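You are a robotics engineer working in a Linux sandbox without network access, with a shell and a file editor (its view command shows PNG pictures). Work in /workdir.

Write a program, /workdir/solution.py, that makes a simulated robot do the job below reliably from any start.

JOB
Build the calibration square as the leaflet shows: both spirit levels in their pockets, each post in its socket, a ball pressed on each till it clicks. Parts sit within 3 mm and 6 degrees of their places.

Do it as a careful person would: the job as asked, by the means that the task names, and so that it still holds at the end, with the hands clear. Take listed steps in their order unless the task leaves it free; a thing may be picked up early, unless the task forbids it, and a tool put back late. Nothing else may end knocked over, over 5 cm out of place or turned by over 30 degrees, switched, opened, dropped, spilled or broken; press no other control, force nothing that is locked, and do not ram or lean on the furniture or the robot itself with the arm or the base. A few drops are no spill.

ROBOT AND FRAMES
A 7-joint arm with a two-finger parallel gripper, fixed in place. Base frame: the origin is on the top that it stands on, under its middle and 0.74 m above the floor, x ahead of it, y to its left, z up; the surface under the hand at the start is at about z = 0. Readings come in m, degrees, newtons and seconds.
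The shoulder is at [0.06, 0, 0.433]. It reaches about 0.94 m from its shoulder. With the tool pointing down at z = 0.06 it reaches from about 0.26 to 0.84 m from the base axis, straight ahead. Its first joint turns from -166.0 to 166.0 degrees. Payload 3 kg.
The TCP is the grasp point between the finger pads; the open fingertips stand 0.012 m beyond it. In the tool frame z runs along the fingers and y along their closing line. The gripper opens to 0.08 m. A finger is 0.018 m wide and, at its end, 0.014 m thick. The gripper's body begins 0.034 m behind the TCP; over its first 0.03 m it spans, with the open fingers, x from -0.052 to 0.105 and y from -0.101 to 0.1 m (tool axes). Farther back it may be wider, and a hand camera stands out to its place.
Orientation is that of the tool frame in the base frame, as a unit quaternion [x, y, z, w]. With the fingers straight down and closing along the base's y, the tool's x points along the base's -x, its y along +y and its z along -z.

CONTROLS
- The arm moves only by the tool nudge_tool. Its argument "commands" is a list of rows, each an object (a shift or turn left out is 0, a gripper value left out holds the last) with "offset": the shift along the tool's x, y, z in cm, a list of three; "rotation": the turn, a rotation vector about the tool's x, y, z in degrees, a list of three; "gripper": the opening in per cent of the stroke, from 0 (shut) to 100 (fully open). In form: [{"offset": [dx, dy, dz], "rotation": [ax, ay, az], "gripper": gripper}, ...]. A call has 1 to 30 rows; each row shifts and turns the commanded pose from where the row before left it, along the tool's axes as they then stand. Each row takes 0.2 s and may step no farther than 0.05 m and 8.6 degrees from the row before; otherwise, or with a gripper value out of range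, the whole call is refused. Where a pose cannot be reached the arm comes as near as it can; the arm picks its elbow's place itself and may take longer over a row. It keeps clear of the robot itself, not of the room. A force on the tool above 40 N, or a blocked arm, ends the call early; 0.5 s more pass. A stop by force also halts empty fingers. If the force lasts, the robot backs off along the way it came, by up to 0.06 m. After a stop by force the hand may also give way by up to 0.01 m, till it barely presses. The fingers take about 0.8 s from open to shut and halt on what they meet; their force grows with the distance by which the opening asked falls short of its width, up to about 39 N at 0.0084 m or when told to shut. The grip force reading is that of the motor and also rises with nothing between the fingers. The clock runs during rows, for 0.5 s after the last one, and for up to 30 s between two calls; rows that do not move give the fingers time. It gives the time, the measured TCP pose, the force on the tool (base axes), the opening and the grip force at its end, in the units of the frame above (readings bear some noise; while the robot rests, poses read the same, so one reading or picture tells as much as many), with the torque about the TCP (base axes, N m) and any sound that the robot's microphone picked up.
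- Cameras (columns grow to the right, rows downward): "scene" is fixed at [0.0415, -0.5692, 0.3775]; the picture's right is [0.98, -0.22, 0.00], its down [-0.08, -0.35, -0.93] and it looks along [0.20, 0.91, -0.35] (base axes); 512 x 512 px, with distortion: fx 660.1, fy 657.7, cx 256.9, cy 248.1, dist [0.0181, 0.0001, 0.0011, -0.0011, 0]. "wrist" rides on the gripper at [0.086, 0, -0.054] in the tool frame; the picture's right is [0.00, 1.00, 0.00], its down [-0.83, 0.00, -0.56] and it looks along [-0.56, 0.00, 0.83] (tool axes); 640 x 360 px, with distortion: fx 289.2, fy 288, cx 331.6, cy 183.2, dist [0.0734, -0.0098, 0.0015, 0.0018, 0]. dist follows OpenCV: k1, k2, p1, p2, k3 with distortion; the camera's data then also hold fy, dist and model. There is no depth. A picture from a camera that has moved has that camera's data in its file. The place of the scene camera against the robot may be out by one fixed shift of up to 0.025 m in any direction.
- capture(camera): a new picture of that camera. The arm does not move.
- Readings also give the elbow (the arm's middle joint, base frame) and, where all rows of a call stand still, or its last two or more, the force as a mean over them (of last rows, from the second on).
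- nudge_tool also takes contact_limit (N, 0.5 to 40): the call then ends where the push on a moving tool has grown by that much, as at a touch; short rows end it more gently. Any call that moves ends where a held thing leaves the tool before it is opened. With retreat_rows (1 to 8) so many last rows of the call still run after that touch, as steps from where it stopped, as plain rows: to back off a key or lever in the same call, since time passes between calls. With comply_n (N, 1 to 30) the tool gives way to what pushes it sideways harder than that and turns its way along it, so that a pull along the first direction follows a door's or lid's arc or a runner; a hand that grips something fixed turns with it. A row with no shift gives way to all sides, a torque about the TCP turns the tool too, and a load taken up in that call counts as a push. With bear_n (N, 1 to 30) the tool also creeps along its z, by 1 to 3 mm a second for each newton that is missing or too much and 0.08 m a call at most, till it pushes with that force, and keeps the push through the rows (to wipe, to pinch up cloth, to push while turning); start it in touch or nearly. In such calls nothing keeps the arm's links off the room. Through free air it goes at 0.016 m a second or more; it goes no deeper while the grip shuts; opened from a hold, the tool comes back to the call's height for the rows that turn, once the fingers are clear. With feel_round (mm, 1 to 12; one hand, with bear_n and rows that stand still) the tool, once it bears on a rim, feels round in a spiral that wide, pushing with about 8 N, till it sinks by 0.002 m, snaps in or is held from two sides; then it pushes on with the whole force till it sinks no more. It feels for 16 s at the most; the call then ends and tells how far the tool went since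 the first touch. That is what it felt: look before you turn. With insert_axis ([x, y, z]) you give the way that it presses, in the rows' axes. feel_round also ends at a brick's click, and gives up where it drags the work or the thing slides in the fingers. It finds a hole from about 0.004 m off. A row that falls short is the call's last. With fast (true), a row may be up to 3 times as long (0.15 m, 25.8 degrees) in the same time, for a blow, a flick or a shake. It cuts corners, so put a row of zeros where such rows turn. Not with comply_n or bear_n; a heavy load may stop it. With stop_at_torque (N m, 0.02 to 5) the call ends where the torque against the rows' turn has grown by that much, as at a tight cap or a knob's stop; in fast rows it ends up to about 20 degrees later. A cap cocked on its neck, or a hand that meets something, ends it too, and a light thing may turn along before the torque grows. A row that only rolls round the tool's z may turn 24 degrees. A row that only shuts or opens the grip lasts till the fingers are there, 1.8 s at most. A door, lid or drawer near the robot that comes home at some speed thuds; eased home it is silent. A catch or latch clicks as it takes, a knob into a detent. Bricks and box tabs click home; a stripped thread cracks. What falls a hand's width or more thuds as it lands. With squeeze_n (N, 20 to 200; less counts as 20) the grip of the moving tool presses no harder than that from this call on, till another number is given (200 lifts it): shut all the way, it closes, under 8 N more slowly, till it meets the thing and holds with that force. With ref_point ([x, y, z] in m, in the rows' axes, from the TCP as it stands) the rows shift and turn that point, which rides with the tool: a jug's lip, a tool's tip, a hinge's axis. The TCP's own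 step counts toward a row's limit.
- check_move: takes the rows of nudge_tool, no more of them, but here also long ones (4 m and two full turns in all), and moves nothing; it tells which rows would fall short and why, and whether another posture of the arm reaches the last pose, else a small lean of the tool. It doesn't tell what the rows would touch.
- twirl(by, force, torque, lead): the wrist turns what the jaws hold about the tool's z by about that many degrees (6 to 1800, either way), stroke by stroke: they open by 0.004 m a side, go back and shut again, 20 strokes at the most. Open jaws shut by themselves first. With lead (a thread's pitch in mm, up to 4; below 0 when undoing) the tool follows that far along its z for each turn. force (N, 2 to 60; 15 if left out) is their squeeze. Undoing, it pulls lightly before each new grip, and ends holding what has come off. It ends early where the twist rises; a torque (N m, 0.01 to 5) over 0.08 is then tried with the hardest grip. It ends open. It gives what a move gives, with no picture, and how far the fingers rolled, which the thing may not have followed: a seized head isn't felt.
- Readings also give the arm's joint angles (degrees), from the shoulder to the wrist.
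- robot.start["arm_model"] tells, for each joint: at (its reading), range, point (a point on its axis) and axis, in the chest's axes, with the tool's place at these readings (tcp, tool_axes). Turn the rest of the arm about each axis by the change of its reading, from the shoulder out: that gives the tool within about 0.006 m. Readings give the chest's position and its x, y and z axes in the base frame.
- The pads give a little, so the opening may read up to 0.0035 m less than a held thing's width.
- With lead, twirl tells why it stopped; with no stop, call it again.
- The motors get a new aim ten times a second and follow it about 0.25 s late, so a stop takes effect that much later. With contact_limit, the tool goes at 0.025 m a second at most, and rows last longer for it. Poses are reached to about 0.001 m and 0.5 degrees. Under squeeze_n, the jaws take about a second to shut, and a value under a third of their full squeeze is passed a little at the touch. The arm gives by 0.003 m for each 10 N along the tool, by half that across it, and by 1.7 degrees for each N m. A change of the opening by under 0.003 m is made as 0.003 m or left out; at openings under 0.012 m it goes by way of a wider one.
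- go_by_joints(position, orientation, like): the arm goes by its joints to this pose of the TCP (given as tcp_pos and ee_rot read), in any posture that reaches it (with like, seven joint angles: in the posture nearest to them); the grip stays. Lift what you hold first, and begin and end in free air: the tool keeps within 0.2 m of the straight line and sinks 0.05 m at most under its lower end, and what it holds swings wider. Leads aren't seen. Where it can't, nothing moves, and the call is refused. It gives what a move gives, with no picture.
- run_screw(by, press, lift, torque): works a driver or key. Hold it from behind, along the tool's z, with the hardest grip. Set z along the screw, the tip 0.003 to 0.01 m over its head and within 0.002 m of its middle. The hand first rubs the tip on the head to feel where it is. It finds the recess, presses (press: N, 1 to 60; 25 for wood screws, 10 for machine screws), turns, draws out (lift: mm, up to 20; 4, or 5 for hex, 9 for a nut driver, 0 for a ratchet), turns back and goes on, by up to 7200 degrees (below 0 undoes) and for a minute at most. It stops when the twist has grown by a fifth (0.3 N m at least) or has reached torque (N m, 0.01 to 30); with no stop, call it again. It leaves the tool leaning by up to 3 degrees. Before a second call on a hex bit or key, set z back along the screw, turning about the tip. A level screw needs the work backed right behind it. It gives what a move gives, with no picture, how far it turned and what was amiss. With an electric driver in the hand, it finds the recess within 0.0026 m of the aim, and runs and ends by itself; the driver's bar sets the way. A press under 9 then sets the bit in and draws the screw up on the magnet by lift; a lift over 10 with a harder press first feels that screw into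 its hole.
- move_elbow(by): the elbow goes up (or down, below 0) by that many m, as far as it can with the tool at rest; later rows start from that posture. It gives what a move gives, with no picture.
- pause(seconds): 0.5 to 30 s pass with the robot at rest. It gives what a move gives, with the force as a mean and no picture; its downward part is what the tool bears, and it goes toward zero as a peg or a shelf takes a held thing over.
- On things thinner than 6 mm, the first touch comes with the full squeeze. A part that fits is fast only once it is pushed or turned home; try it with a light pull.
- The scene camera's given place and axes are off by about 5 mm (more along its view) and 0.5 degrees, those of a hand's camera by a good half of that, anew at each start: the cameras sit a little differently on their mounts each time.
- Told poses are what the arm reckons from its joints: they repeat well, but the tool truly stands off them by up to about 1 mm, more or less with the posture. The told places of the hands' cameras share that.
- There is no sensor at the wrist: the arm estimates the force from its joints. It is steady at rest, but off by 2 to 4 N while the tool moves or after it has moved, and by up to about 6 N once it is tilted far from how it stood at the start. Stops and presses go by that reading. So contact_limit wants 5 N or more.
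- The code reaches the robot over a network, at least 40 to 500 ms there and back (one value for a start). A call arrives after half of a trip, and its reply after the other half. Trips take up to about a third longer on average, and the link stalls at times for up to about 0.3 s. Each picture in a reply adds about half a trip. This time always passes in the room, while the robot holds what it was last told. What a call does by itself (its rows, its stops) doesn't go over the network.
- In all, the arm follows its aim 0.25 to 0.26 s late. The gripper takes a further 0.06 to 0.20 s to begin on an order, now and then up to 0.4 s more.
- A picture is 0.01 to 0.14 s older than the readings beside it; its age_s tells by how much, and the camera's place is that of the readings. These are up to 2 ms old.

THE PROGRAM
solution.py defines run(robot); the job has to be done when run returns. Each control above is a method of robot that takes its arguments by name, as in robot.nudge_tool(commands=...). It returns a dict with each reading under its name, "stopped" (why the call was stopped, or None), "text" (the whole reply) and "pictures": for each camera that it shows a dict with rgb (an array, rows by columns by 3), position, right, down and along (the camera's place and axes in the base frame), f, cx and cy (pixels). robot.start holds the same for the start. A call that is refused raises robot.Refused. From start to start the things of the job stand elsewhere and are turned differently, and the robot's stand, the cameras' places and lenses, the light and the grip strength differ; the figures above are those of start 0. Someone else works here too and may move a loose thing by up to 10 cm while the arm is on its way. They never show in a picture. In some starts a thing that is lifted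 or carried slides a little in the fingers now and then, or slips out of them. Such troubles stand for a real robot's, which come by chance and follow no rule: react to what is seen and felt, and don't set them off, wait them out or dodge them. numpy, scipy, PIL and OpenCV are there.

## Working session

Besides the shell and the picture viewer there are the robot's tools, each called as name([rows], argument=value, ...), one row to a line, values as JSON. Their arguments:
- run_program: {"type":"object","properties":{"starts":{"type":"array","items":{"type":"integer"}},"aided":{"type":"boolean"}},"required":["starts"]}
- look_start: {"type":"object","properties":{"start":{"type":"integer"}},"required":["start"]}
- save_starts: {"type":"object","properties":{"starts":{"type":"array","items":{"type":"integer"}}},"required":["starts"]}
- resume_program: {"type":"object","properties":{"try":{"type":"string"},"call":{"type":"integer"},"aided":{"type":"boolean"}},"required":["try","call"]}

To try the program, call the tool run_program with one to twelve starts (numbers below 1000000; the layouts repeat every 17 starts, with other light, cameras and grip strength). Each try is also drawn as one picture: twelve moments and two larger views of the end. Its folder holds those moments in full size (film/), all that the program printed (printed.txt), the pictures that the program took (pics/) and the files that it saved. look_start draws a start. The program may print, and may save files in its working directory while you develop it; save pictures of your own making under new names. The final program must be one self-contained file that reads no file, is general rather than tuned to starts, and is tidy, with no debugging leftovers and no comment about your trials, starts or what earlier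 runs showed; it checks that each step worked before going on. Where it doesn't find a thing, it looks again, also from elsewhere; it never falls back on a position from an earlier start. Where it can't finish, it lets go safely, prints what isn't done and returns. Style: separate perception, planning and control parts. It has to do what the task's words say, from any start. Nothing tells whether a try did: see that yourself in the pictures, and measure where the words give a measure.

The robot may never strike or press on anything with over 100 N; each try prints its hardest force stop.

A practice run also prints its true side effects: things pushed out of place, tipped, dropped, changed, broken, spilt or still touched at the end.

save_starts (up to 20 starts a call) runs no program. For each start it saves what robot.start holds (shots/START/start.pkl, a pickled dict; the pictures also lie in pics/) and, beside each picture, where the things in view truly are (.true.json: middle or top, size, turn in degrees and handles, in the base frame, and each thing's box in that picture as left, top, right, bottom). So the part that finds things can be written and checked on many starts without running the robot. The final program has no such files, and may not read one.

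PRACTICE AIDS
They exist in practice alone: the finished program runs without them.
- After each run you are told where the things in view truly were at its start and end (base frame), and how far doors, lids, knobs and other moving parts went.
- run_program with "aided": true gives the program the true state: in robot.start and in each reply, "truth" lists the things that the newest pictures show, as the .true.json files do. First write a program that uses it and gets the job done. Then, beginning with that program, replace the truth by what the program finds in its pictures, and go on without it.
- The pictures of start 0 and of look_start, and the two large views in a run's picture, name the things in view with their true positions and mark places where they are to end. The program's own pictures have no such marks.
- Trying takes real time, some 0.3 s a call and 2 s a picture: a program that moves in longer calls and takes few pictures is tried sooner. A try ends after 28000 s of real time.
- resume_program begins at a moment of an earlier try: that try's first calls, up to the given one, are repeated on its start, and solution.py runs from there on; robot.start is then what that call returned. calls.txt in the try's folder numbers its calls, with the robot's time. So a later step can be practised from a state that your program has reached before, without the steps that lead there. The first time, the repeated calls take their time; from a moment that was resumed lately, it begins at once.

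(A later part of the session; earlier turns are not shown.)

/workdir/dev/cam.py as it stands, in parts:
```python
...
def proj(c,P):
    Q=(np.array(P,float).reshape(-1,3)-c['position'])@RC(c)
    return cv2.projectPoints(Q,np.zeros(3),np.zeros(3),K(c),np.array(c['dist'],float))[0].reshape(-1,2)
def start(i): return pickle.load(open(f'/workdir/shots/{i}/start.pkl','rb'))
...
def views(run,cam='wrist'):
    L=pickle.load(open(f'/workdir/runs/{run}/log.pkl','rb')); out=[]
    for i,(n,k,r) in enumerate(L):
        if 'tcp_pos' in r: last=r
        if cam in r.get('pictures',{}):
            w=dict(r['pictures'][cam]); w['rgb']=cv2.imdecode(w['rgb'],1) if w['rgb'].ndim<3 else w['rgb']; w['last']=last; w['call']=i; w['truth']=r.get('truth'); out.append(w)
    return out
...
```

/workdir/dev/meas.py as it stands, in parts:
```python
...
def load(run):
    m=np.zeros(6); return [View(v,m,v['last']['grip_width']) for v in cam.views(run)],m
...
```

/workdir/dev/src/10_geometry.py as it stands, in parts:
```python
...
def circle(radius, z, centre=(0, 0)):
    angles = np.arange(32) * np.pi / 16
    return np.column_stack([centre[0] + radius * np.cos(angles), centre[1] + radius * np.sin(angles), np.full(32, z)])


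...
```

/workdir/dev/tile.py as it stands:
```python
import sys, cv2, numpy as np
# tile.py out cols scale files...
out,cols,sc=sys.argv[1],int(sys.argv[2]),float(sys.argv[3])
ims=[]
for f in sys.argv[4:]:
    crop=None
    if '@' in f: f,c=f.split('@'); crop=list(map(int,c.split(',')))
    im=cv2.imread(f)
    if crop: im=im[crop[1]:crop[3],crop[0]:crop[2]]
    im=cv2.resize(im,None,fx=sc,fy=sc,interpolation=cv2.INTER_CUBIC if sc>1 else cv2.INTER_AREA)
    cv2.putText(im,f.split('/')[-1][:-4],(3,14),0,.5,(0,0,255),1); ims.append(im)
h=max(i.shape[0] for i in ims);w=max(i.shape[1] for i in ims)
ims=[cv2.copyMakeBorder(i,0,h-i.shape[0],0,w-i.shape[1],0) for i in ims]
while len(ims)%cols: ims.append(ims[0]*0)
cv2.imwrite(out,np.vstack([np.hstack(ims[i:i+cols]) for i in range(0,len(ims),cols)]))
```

```bash
cd /workdir; ls runs/007_start1 runs/007_start1/pics | head -50; python dev/tile.py dev/a.png 3 1 $(ls runs/007_start1/pics/*wrist.png); cat shots/1/pics/000_scene.true.json | head -c 3000
```

```text
runs/007_start1:
calls.txt
film
film.png
log.pkl
pics
printed.txt
solution.py

runs/007_start1/pics:
000_scene.json
000_scene.png
000_wrist.json
000_wrist.png
003_wrist.json
003_wrist.png
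006_wrist.json
006_wrist.png
008_wrist.json
008_wrist.png
011_wrist.json
011_wrist.png
013_wrist.json
013_wrist.png
016_wrist.json
016_wrist.png
018_wrist.json
018_wrist.png
020_wrist.json
020_wrist.png
{"time_s": 0.0, "things": [{"name": "calibration frame", "centre": [0.414, 0.106, 0.016], "size": [0.256, 0.171, 0.032], "yaw": -104.0, "tilt": 0, "foot_top_z": [0.0, 0.032], "box": [130, 266, 296, 321]}, {"name": "spirit level", "centre": [0.377, 0.28, 0.008], "size": [0.04, 0.015, 0.015], "yaw": -3.0, "tilt": 0, "foot_top_z": [0.0, 0.015], "box": [292, 271, 308, 288]}, {"name": "spirit level", "centre": [0.617, 0.376, 0.008], "size": [0.04, 0.015, 0.015], "yaw": -102.0, "tilt": 0, "foot_top_z": [0.0, 0.015], "box": [411, 317, 443, 332]}, {"name": "red post", "centre": [0.314, 0.332, 0.032], "size": [0.012, 0.012, 0.05], "yaw": 2.0, "tilt": 0, "foot_top_z": [0.007, 0.057], "box": [310, 240, 317, 260]}, {"name": "yellow post", "centre": [0.214, 0.329, 0.052], "size": [0.012, 0.012, 0.09], "yaw": 2.0, "tilt": 0, "foot_top_z": [0.007, 0.097], "box": [288, 208, 295, 246]}, {"name": "green post", "centre": [0.364, 0.334, 0.042], "size": [0.012, 0.012, 0.07], "yaw": 2.0, "tilt": 0, "foot_top_z": [0.007, 0.077], "box": [322, 237, 330, 268]}, {"name": "blue post", "centre": [0.264, 0.331, 0.062], "size": [0.012, 0.012, 0.11], "yaw": 2.0, "tilt": 0, "foot_top_z": [0.007, 0.117], "box": [299, 203, 306, 253]}, {"name": "marker ball", "centre": [0.766, 0.309, 0.022], "size": [0.019, 0.019, 0.02], "yaw": -54.0, "tilt": 0, "foot_top_z": [0.012, 0.032], "box": [445, 361, 463, 380]}, {"name": "marker ball", "centre": [0.799, 0.18, 0.01], "size": [0.019, 0.019, 0.02], "yaw": 27.0, "tilt": 0, "foot_top_z": [0.0, 0.02], "box": [358, 404, 377, 425]}, {"name": "marker ball", "centre": [0.542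, 0.325, 0.01], "size": [0.019, 0.019, 0.02], "yaw": 81.0, "tilt": 0, "foot_top_z": [0.0, 0.02], "box": [363, 302, 376, 316]}, {"name": "marker ball", "centre": [0.618, 0.134, 0.01], "size": [0.019, 0.019, 0.02], "yaw": -172.0, "tilt": 0, "foot_top_z": [0.0, 0.02], "box": [260, 339, 275, 356]}, {"name": "leaflet", "centre": [0.413, 0.532, 0.133], "size": [0.42, 0.193, 0.265], "yaw": 3.0, "tilt": 0, "foot_top_z": [0.0, 0.265], "box": [334, 118, 522, 326]}, {"name": "post board", "centre": [0.289, 0.332, 0.01], "size": [0.21, 0.05, 0.02], "yaw": 2.0, "tilt": 0, "foot_top_z": [0.0, 0.02], "box": [274, 241, 346, 284]}]}
```

View /workdir/dev/a.png

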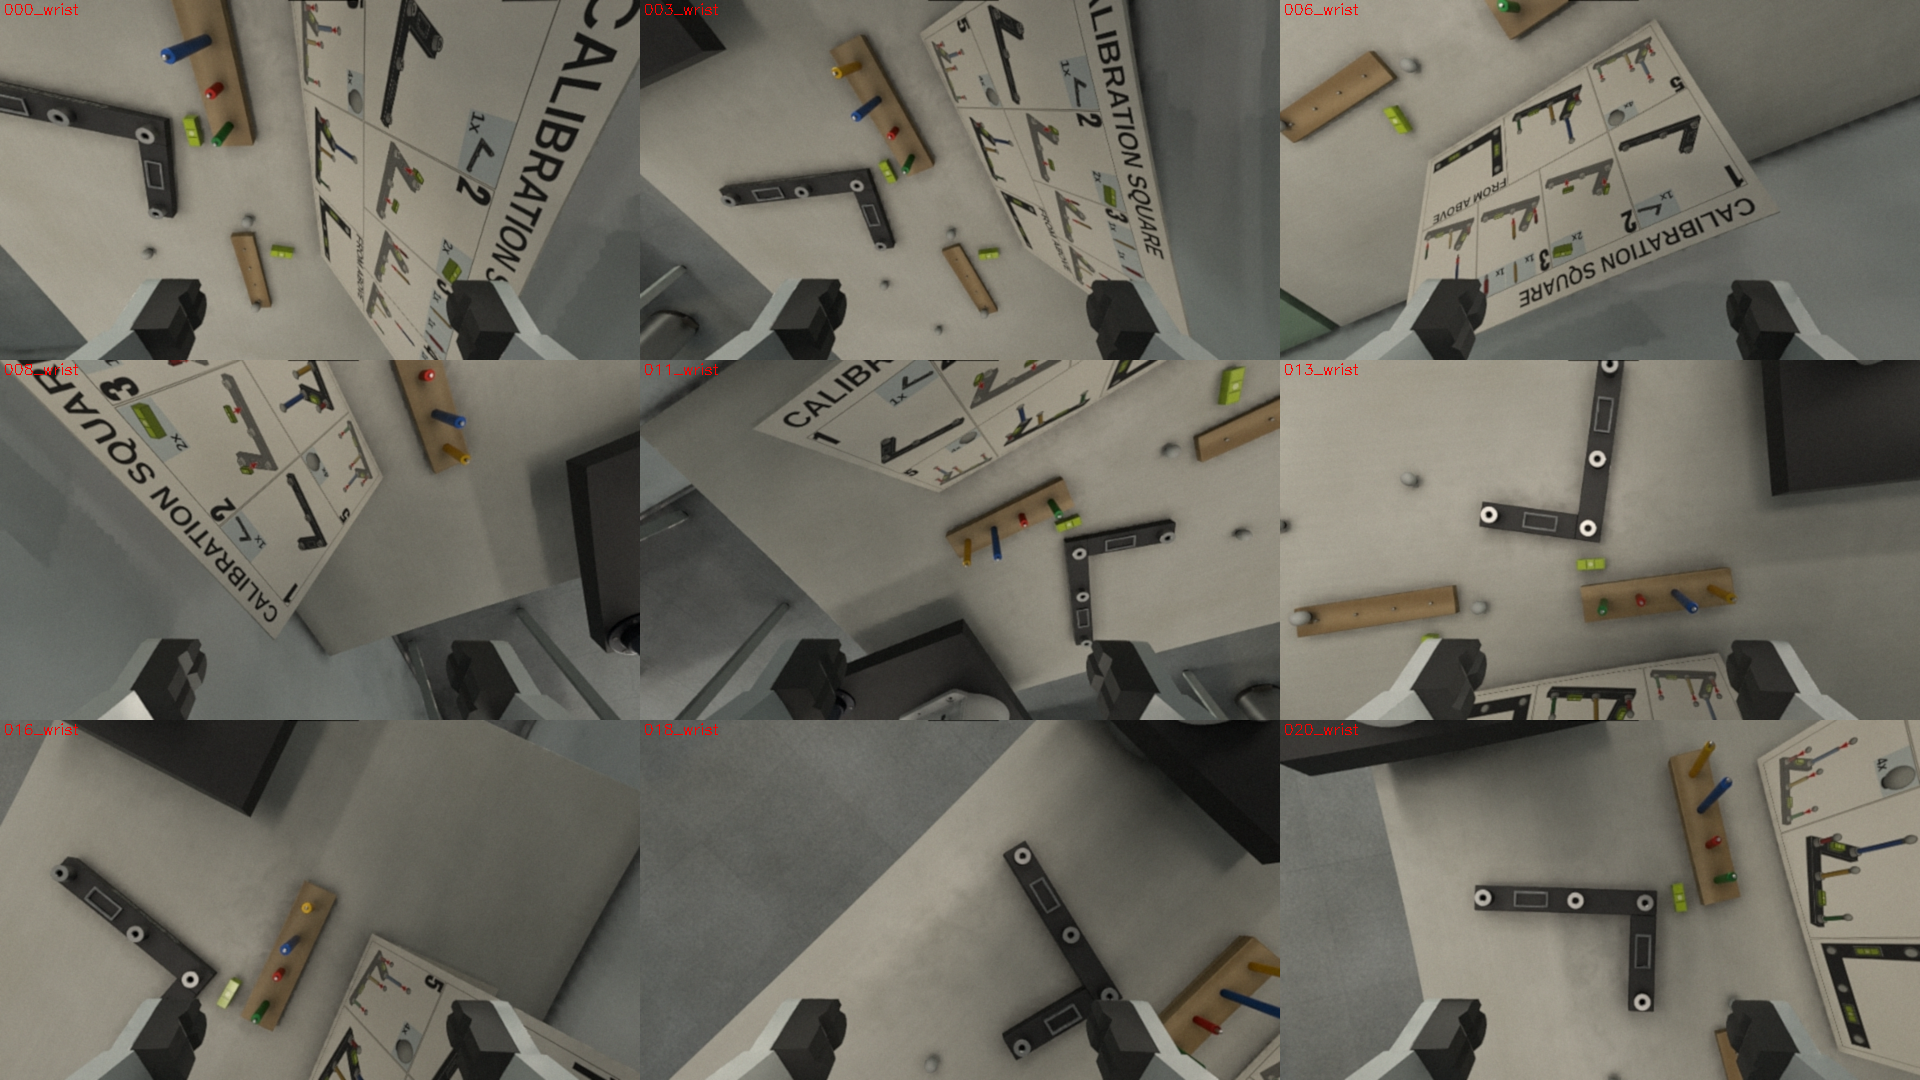

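```bash
cd /workdir; python dev/tile.py dev/a.png 3 1 $(ls runs/007_start8/pics/*wrist.png| head -9); cat > dev/truth.py <<'E'
import json,glob,numpy as np
def layout(i):
    out=[]
    for f in sorted(glob.glob(f'/workdir/shots/{i%17}/pics/*.true.json')):
        for t in json.load(open(f))['things']:
            if not any(o['name']==t['name'] and np.linalg.norm(np.subtract(o['centre'],t['centre']))<.003 for o in out): out.append(t)
    return out
E
cat > dev/plotlay.py <<'E'
import sys; sys.path.insert(0,'/workdir/dev')
import cv2,numpy as np,truth,cam
tiles=[]
for i in range(17):
    im=np.full((400,380,3),255,np.uint8); S=230
    P=lambda p:(int(190-p[1]*S),int(260-p[0]*S))
    cv2.rectangle(im,P((.15,.217)),P((-.2,-.122)),(90,90,90),1)
    cv2.circle(im,P((.06,0)),int(.8*S),(200,200,200),1)
    for t in truth.layout(i):
        c=np.array(t['centre'][:2]);a=np.radians(t['yaw']);R=np.array([[np.cos(a),-np.sin(a)],[np.sin(a),np.cos(a)]])
        col={'calibration frame':(0,0,0),'spirit level':(0,200,100),'marker ball':(200,0,200),'leaflet':(150,150,0),'red post':(0,0,255),'blue post':(255,0,0),'green post':(0,140,0),'yellow post':(0,200,255)}.get(t['name'],(60,120,170))
        h=np.array(t['size'][:2])/2
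        pts=[c+R@(h*s) for s in ((1,1),(1,-1),(-1,-1),(-1,1))]
        if 'frame' in t['name']: pts=[c+R@(np.array(p)-(.11,.0675)) for p in ((.238,0),(0,0),(0,.153),(0,0))]
        cv2.polylines(im,[np.array([P(p) for p in pts])],True,col,2)
    st=cam.start(i); cv2.drawMarker(im,P(st['tcp_pos']),(0,0,255),0,10,1); cv2.drawMarker(im,P(st['pictures']['scene']['position']),(255,0,0),1,10,1)
    cv2.putText(im,str(i),(5,20),0,.7,(0,0,0),2); cv2.rectangle(im,(0,0),(379,399),(0,0,0),1); tiles.append(im)
while len(tiles)%5: tiles.append(tiles[0]*0+255)
cv2.imwrite('/workdir/dev/b.png',np.vstack([np.hstack(tiles[k:k+5]) for k in range(0,20,5)]))
E
python dev/plotlay.py
```

```text
(no output)
```

View /workdir/dev/a.png

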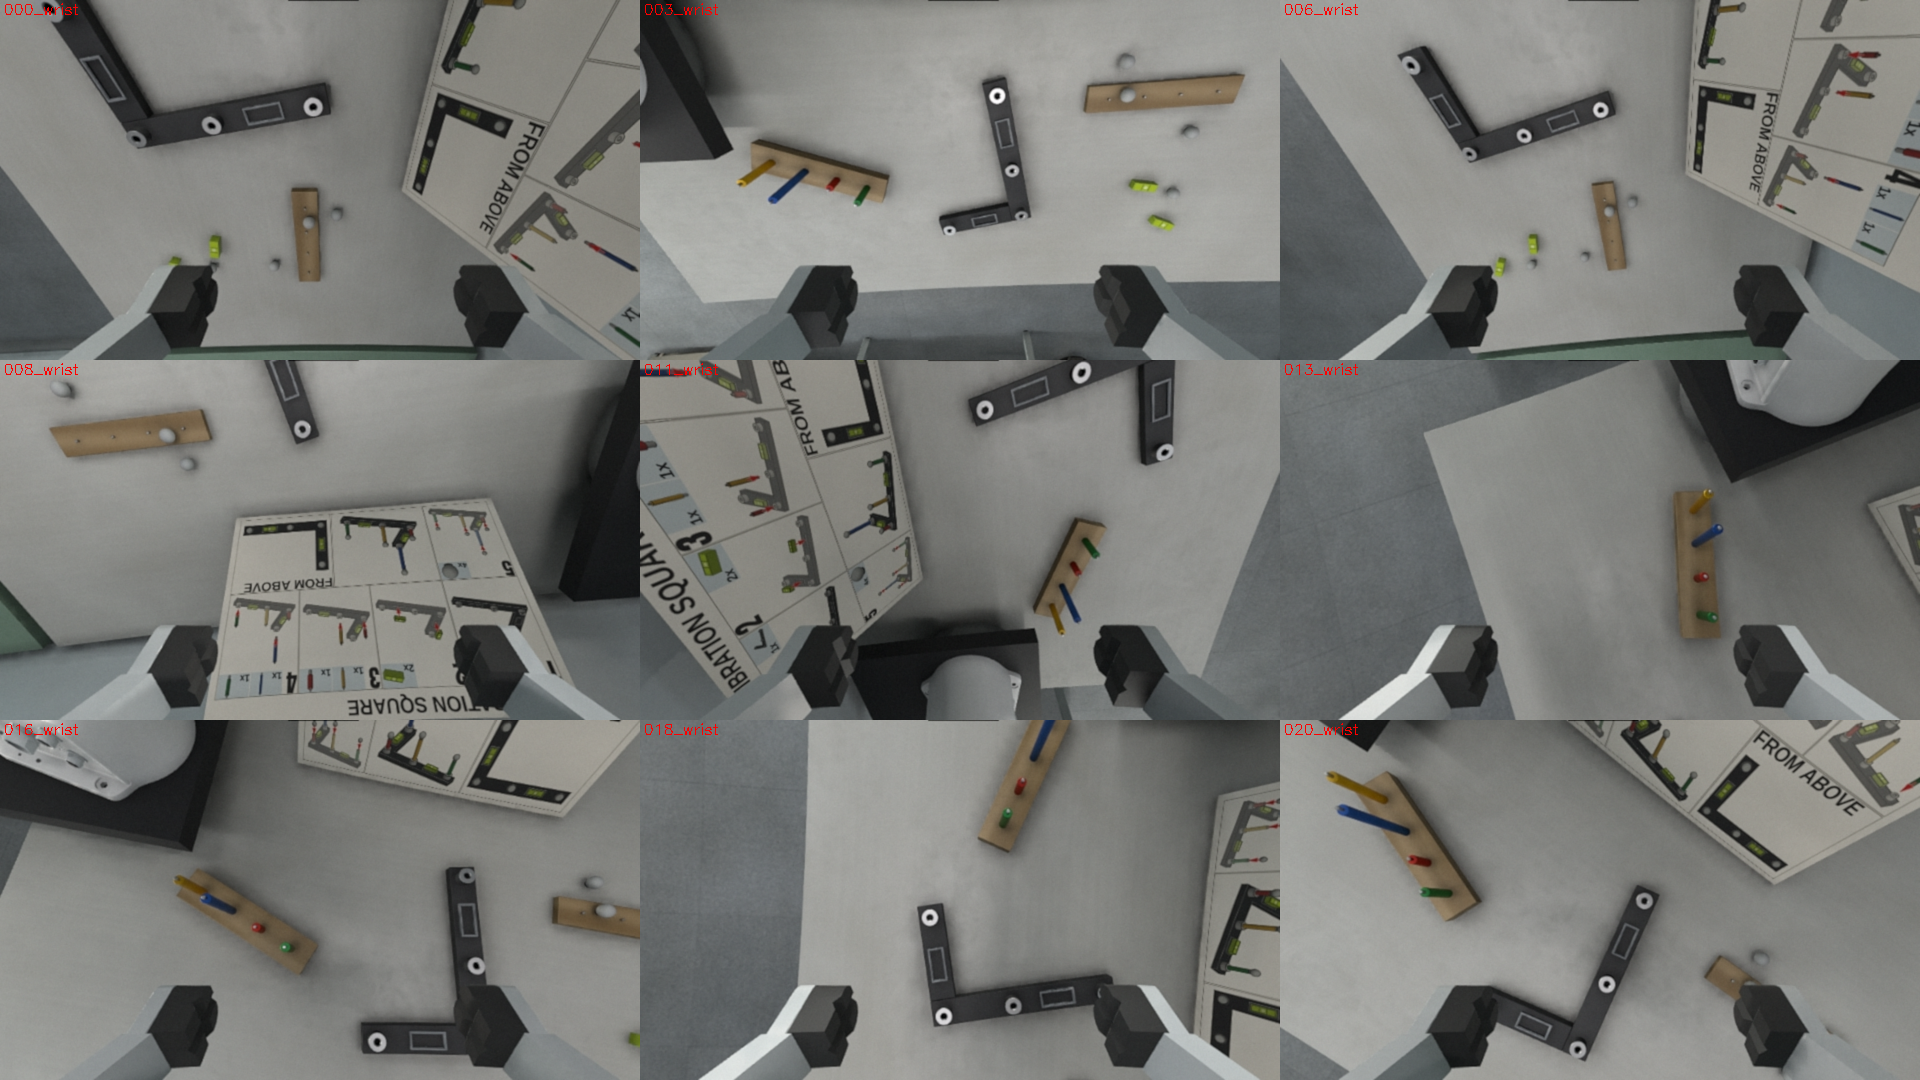

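View /workdir/dev/b.png

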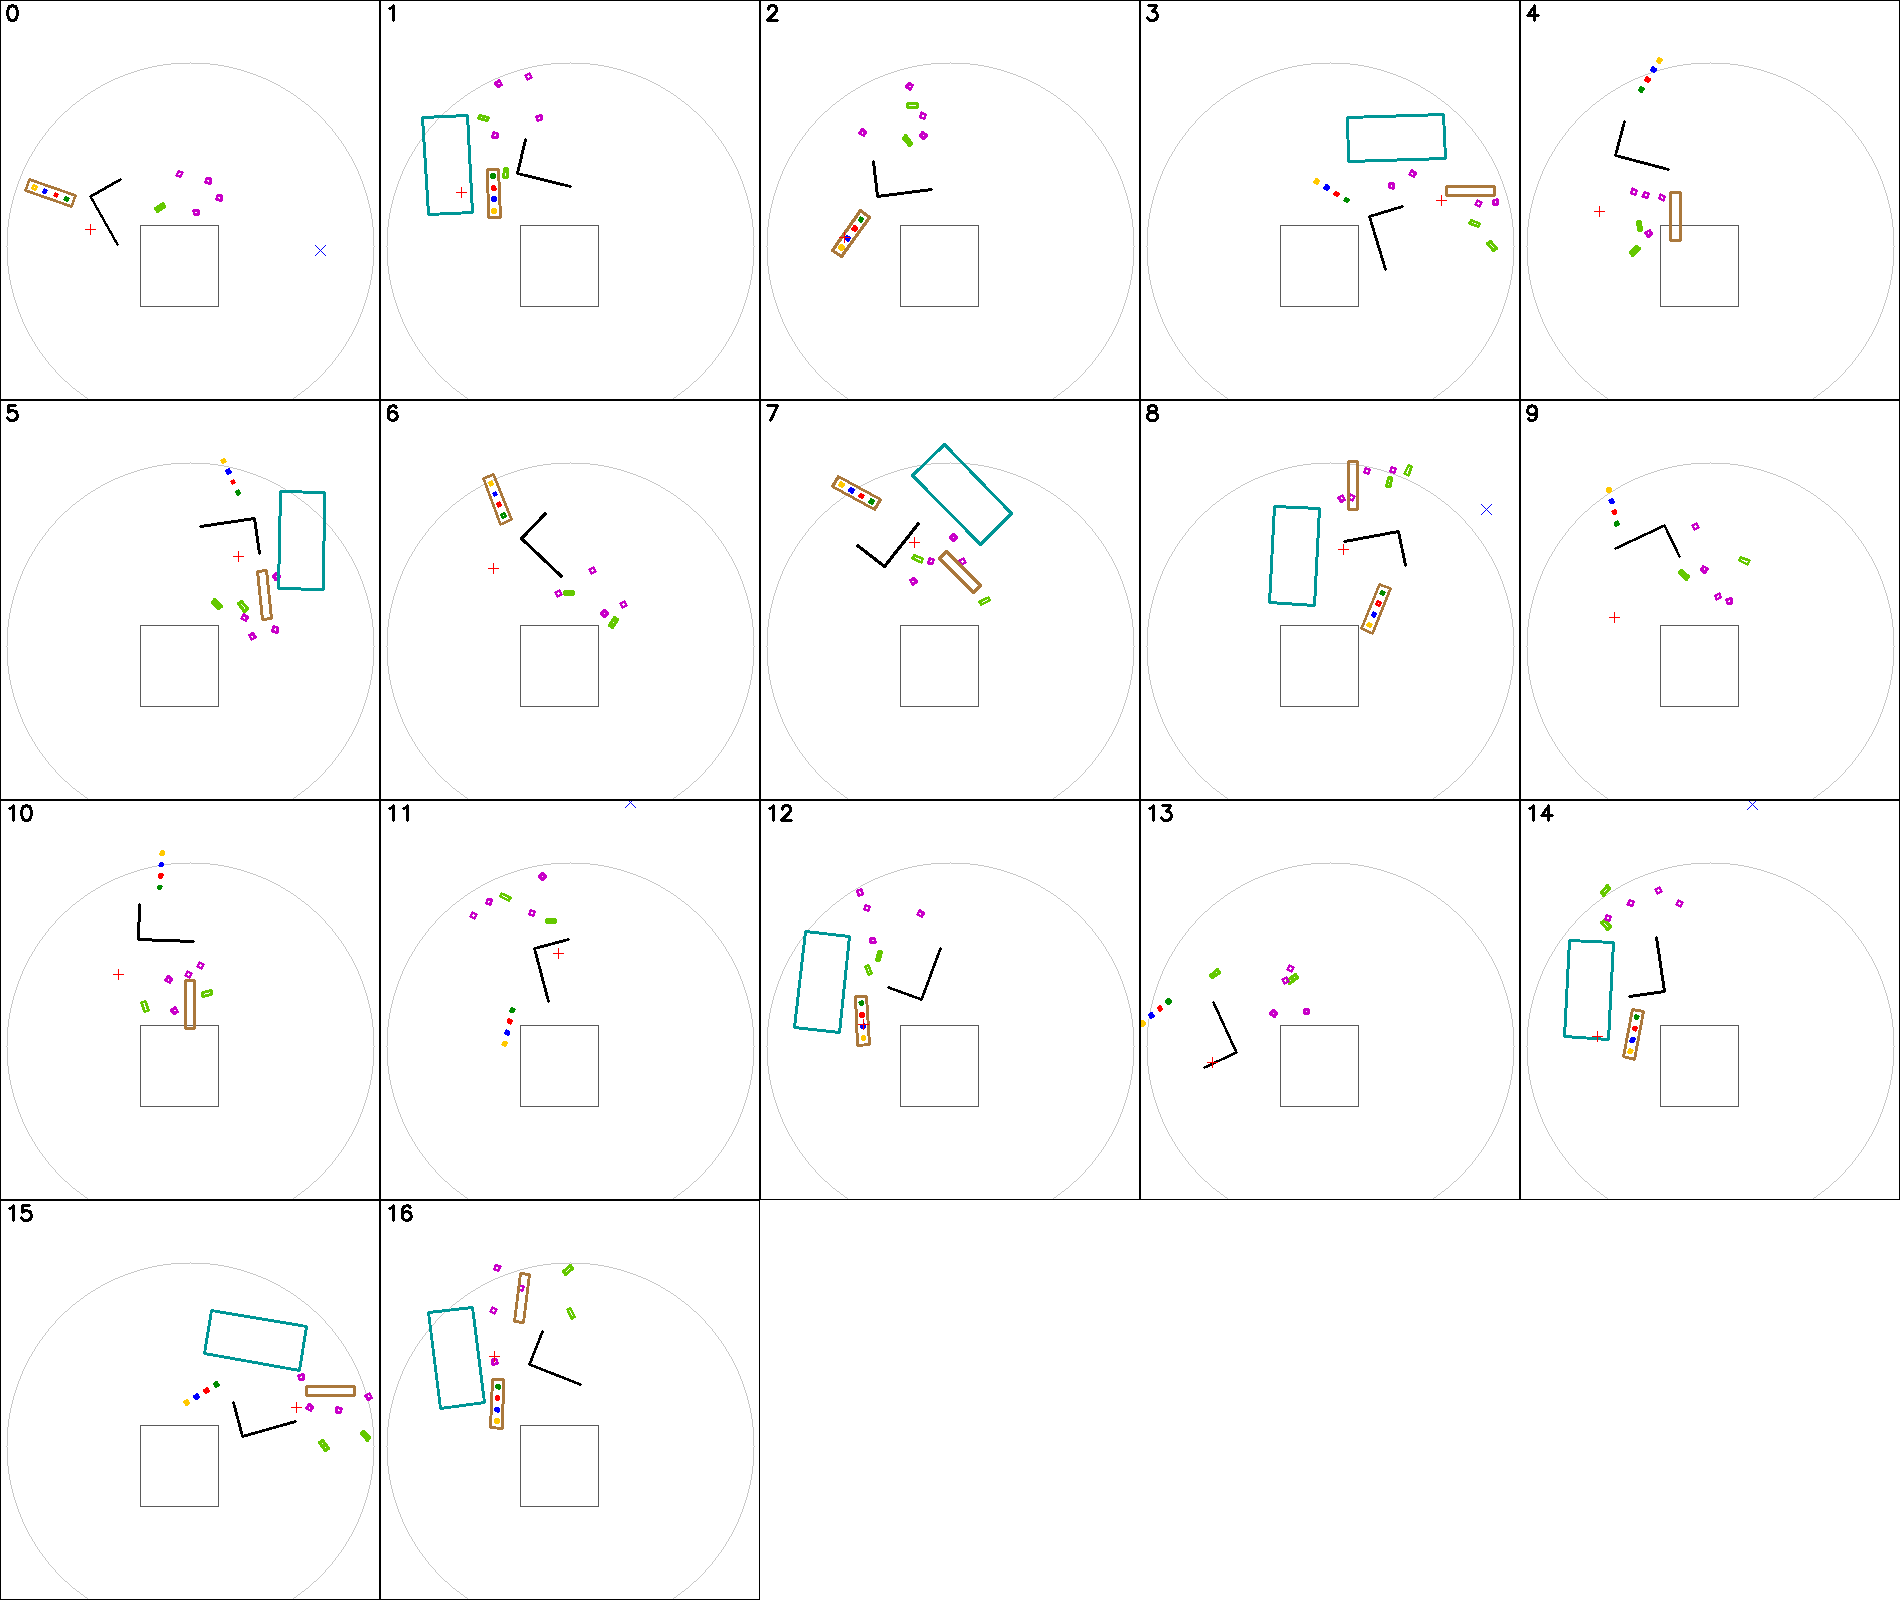

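save_starts(starts=[17,18,19,20,21,22,23,24,25,26,27,28,29,30,31,32,33])

```text
shots/17: start.pkl, pics/000_scene.true.json, pics/000_wrist.true.json
shots/18: start.pkl, pics/000_scene.true.json, pics/000_wrist.true.json
shots/19: start.pkl, pics/000_scene.true.json, pics/000_wrist.true.json
shots/20: start.pkl, pics/000_scene.true.json, pics/000_wrist.true.json
shots/21: start.pkl, pics/000_scene.true.json, pics/000_wrist.true.json
shots/22: start.pkl, pics/000_scene.true.json, pics/000_wrist.true.json
shots/23: start.pkl, pics/000_scene.true.json, pics/000_wrist.true.json
shots/24: start.pkl, pics/000_scene.true.json, pics/000_wrist.true.json
shots/25: start.pkl, pics/000_scene.true.json, pics/000_wrist.true.json
shots/26: start.pkl, pics/000_scene.true.json, pics/000_wrist.true.json
shots/27: start.pkl, pics/000_scene.true.json, pics/000_wrist.true.json
shots/28: start.pkl, pics/000_scene.true.json, pics/000_wrist.true.json
shots/29: start.pkl, pics/000_scene.true.json, pics/000_wrist.true.json
shots/30: start.pkl, pics/000_scene.true.json, pics/000_wrist.true.json
shots/31: start.pkl, pics/000_scene.true.json, pics/000_wrist.true.json
shots/32: start.pkl, pics/000_scene.true.json, pics/000_wrist.true.json
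shots/33: start.pkl, pics/000_scene.true.json, pics/000_wrist.true.json
```

```bash
cd /workdir; python dev/tile.py dev/a.png 6 0.5 $(for i in $(seq 0 33); do echo shots/$i/pics/000_wrist.png; done); python - <<'E'
import sys; sys.path.insert(0,'dev')
import truth,json,glob
for i in (0,1,5,8):
    a=truth.layout(i)
    b=json.load(open(f'shots/{i+17}/pics/000_scene.true.json'))['things']
    print(i,[(t['centre'],t['tilt']) for t in a if 'ball'==t['name'][-4:]][:4],'\n  ',[(t['centre'],t['tilt']) for t in b if 'ball'==t['name'][-4:]])
E
```

```text
0 [([0.344, -0.079, 0.01], 0), ([0.27, -0.127, 0.01], 0), ([0.207, -0.027, 0.01], 0), ([0.374, 0.046, 0.01], 0)] 
   [([0.344, -0.079, 0.01], 0), ([0.27, -0.127, 0.01], 0), ([0.207, -0.027, 0.01], 0), ([0.374, 0.046, 0.01], 0)]
1 [([0.766, 0.309, 0.022], 0), ([0.799, 0.18, 0.01], 0), ([0.542, 0.325, 0.01], 0), ([0.618, 0.134, 0.01], 0)] 
   [([0.766, 0.31, 0.022], 0), ([0.799, 0.18, 0.01], 0), ([0.542, 0.325, 0.01], 0), ([0.618, 0.134, 0.01], 0)]
5 [([0.103, -0.27, 0.01], 0), ([0.183, -0.237, 0.01], 0), ([0.363, -0.375, 0.009], 117), ([0.133, -0.371, 0.01], 0)] 
   [([0.103, -0.27, 0.01], 0), ([0.183, -0.237, 0.01], 0), ([0.363, -0.375, 0.009], 117), ([0.133, -0.371, 0.01], 0)]
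8 [([0.827, -0.275, 0.01], 0), ([0.822, -0.162, 0.01], 0), ([0.702, -0.051, 0.01], 0), ([0.707, -0.094, 0.022], 0)] 
   [([0.827, -0.275, 0.01], 0), ([0.822, -0.162, 0.01], 0), ([0.702, -0.051, 0.01], 0), ([0.707, -0.094, 0.022], 0)]
```

View /workdir/dev/a.png

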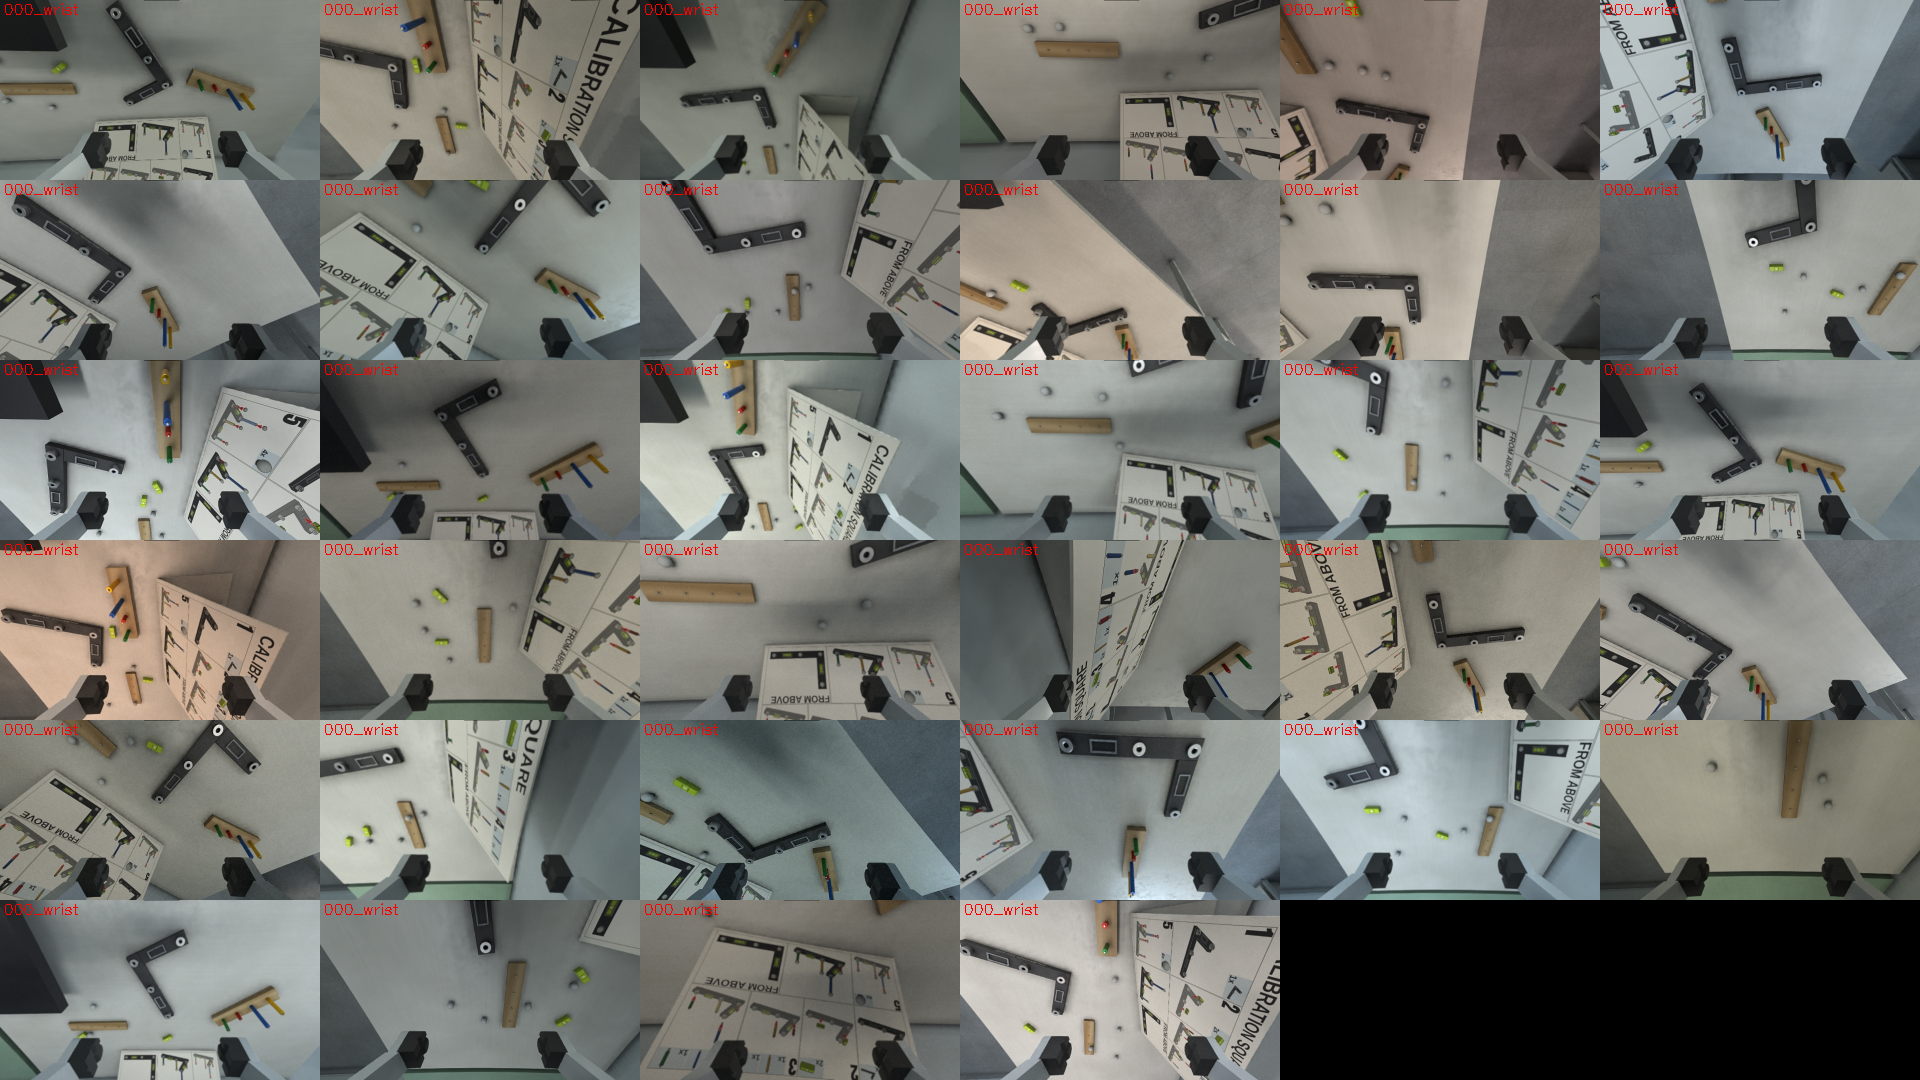

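```bash
cd /workdir; cat > dev/truth.py <<'E'
import json,glob,numpy as np
def layout(i):
    out=[]
    for k in range(i%17,200,17):
      for f in sorted(glob.glob(f'/workdir/shots/{k}/pics/*.true.json')):
        for t in json.load(open(f))['things']:
            if not any(o['name']==t['name'] and np.linalg.norm(np.subtract(o['centre'],t['centre']))<.004 for o in out): out.append(t)
    return out
E
python - <<'E'
import sys; sys.path.insert(0,'dev')
import truth,json,glob,cam,numpy as np,cv2
from collections import defaultdict
S=defaultdict(list)
for i in range(34):
    st=cam.start(i); L=truth.layout(i); lf=[t for t in L if t['name']=='leaflet']; fr=[t for t in L if 'frame' in t['name']][0]
    p=np.array(st['tcp_pos']); s=''
    if lf:
        a=np.radians(lf[0]['yaw']); back=np.array([-np.sin(a),np.cos(a),0]); d=p-lf[0]['centre']; f=np.array(fr['centre'])-lf[0]['centre']
        s='behind leaflet centre %.3f  along %.2f | frame %.2f %.2f'%(d@back,d@[np.cos(a),np.sin(a),0],f@back,f@[np.cos(a),np.sin(a),0])
    print(i,p.round(2),np.round(st['joint angles']).astype(int),'to frame %.2f'%np.linalg.norm((p-fr['centre'])[:2]),s)
    c=st['pictures']['wrist']; rgb=c['rgb'].astype(np.float32)
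    g=rgb.reshape(-1,3); br=g.sum(1); g=g[br>np.percentile(br,50)]; w=np.median(g/g.sum(1,keepdims=True),0)*3
    wb=rgb/w/np.percentile(br,75)*3*150
    hsv=cv2.cvtColor(wb/255,cv2.COLOR_RGB2HSV)
    for t in json.load(open(f'shots/{i}/pics/000_wrist.true.json'))['things']:
        if t['name'] in('leaflet',) : continue
        P=np.array(t['centre'])
        if 'frame' in t['name']:
            a=np.radians(t['yaw']); R=np.array([[np.cos(a),-np.sin(a),0],[np.sin(a),np.cos(a),0],[0,0,1]]); P=P+R@[-.06,-.0675,0]
        if 'post' in t['name'][-4:]: P=P+[0,0,t['size'][2]/2-.012]
        u=np.round(cam.proj(c,P)[0]).astype(int)
        if not(6<u[0]<634 and 6<u[1]<260): continue
        pa=hsv[u[1]-5:u[1]+6,u[0]-5:u[0]+6].reshape(-1,3); k=np.argsort(-pa[:,1])[:12]
        S[t['name']].append(np.median(pa[k],0))
for n,v in S.items():
    v=np.array(v); v[:,0]=(v[:,0]+60)%360-60; print(n,len(v),'H',np.percentile(v[:,0],[0,10,50,90,100]).round(),'S',np.percentile(v[:,1],[0,10,50,90,100]).round(2),'V',np.percentile(v[:,2],[0,10,50,90,100]).round(2))
E
```

```text
0 [0.13 0.43 0.34] [ 78 -11   3 146   1  46  80] to frame 0.14 
1 [0.29 0.47 0.33] [ 63   4   0 130   0  46  64] to frame 0.38 behind leaflet centre -0.056  along -0.12 | frame -0.43 -0.02
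2 [0.1  0.46 0.33] [ 72  -6  13 142   2  44  84] to frame 0.36 behind leaflet centre -0.091  along -0.40 | frame -0.32 -0.12
3 [ 0.26 -0.48  0.34] [-68   3   0 130   0  47 -68] to frame 0.27 behind leaflet centre -0.279  along 0.19 | frame -0.43 -0.04
4 [0.21 0.48 0.27] [ 72   6   0 136   0  37  72] to frame 0.34 behind leaflet centre -0.442  along 0.48 | frame -0.31 0.17
5 [ 0.45 -0.21  0.34] [ 28 -18 -56 144 -20  47 -13] to frame 0.09 behind leaflet centre -0.274  along 0.07 | frame -0.31 -0.01
6 [0.4  0.33 0.29] [ 44   0   1 142   0  38  45] to frame 0.27 
7 [0.51 0.15 0.31] [ 17  -2   2 141   0  41  19] to frame 0.12 behind leaflet centre -0.296  along 0.01 | frame -0.36 -0.09
8 [ 0.48 -0.06  0.31] [  9 -10 -17 150  -5  40  -4] to frame 0.14 behind leaflet centre -0.211  along 0.04 | frame -0.35 0.04
9 [0.18 0.42 0.28] [ 71  -5   3 149   0  36  73] to frame 0.33 
10 [0.37 0.31 0.25] [ 45   0   0 149   0  31  45] to frame 0.29 behind leaflet centre -0.580  along 0.16 | frame -0.37 -0.04
11 [0.46 0.05 0.31] [  5 -13   2 153   1  40   7] to frame 0.07 behind leaflet centre -0.477  along 0.00 | frame -0.45 -0.06
12 [0.15 0.37 0.24] [ 74  -5   2 159   0  27  76] to frame 0.33 behind leaflet centre -0.200  along -0.17 | frame -0.40 0.09
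13 [-0.01  0.51  0.32] [100   3  -1 133   0  44  98] to frame 0.12 
14 [0.1  0.49 0.35] [ 78  -4   7 136   1  48  84] to frame 0.36 behind leaflet centre -0.047  along -0.20 | frame -0.24 0.10
15 [ 0.23 -0.46  0.31] [-70   2   0 137   0  41 -70] to frame 0.15 behind leaflet centre -0.254  along 0.23 | frame -0.31 0.09
16 [0.45 0.33 0.34] [ 40   1   1 133   0  46  40] to frame 0.28 behind leaflet centre -0.163  along -0.02 | frame -0.44 -0.06
17 [0.09 0.47 0.31] [ 79  -3   7 142   0  41  86] to frame 0.19 
18 [0.2  0.45 0.34] [ 69  -6   4 140   1  46  72] to frame 0.41 behind leaflet centre -0.071  along -0.22 | frame -0.43 -0.02
19 [0.47 0.31 0.32] [ 37   2   0 133   0  44  37] to frame 0.14 behind leaflet centre -0.220  along -0.02 | frame -0.32 -0.12
20 [ 0.28 -0.4   0.25] [-59   4  -1 146   0  30 -61] to frame 0.22 behind leaflet centre -0.249  along 0.10 | frame -0.43 -0.04
21 [ 0.51 -0.04  0.31] [ 30  -6 -36 145  -5  40  -2] to frame 0.33 behind leaflet centre 0.007  along 0.08 | frame -0.31 0.17
22 [ 0.42 -0.26  0.3 ] [-36  -5   0 146   0  39 -36] to frame 0.14 behind leaflet centre -0.220  along 0.10 | frame -0.31 -0.01
23 [0.32 0.34 0.28] [ 51  -6   2 151   0  35  52] to frame 0.31 
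24 [0.46 0.17 0.35] [ 21 -14   2 147   0  47  22] to frame 0.13 behind leaflet centre -0.341  along 0.04 | frame -0.36 -0.09
25 [0.51 0.16 0.35] [ 17  -6   3 139   0  48  19] to frame 0.36 behind leaflet centre 0.008  along 0.05 | frame -0.35 0.04
26 [0.33 0.36 0.24] [ 53   3   0 148   0  29  53] to frame 0.18 
27 [0.55 0.11 0.25] [ 12   9   0 137   0  34  13] to frame 0.04 behind leaflet centre -0.370  along -0.00 | frame -0.37 -0.04
28 [0.46 0.29 0.3 ] [ 36   2   0 137   0  41  36] to frame 0.24 behind leaflet centre -0.242  along 0.05 | frame -0.45 -0.06
29 [0.63 0.24 0.26] [ 24  24  -1 112   1  43  23] to frame 0.26 behind leaflet centre -0.285  along 0.32 | frame -0.40 0.09
30 [-0.04  0.49  0.35] [ 80  -3  21 135   1  48 100] to frame 0.15 
31 [0.51 0.23 0.26] [ 26   9   0 136   0  35  27] to frame 0.13 behind leaflet centre -0.288  along 0.22 | frame -0.24 0.10
32 [ 0.4  -0.28  0.31] [-38  -7   0 147   0  40 -39] to frame 0.21 behind leaflet centre -0.118  along 0.01 | frame -0.31 0.09
33 [0.29 0.36 0.34] [ 56 -13   1 147   0  46  57] to frame 0.35 behind leaflet centre -0.110  along -0.16 | frame -0.44 -0.06
calibration frame 23 H [212. 215. 222. 245. 266.] S [0.06 0.07 0.09 0.1  0.12] V [0.16 0.18 0.22 0.23 0.25]
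spirit level 24 H [ 69.  70.  72.  74. 212.] S [0.17 0.72 0.75 0.77 0.8 ] V [0.11 0.35 0.48 0.67 0.68]
red post 12 H [3. 4. 5. 7. 7.] S [0.74 0.76 0.87 0.91 0.94] V [0.28 0.3  0.36 0.46 0.57]
yellow post 8 H [43. 43. 45. 45. 46.] S [0.73 0.8  0.9  0.96 1.  ] V [0.38 0.4  0.45 0.48 0.5 ]
green post 15 H [123. 127. 132. 135. 137.] S [0.59 0.61 0.67 0.71 0.75] V [0.21 0.23 0.25 0.34 0.36]
blue post 8 H [218. 218. 219. 220. 220.] S [0.74 0.74 0.76 0.82 0.83] V [0.35 0.37 0.39 0.51 0.53]
marker ball 63 H [ 33. 201. 212. 220. 228.] S [0.03 0.05 0.06 0.14 0.39] V [0.12 0.34 0.46 0.58 0.61]
post board 9 H [  6.  22.  33. 220. 220.] S [0.3  0.3  0.38 0.79 0.93] V [0.27 0.33 0.43 0.5  0.55]
ball board 9 H [33. 34. 34. 35. 35.] S [0.35 0.35 0.36 0.39 0.4 ] V [0.37 0.41 0.45 0.5  0.5 ]
```

```bash
cd /workdir; ls runs/006_start12/pics/*wrist.png | wc -l; python - <<'E'
import sys; sys.path.insert(0,'dev')
import cam,cv2,numpy as np
V=cam.views('006_start12')
ims=[]
for i in (8,11,12,13,19,22,23,24,28,29,31,32,33,34,36):
    v=V[i]; im=cv2.resize(v['rgb'][90:300,240:420],None,fx=2.1,fy=2.1,interpolation=cv2.INTER_CUBIC); cv2.putText(im,'%d z%.3f'%(i,v['last']['tcp_pos'][2]),(3,14),0,.5,(255,0,0),1); ims.append(im)
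cv2.imwrite('dev/a.png',np.vstack([np.hstack(ims[k:k+5]) for k in range(0,15,5)])[...,::-1])
E
```

```text
37
```

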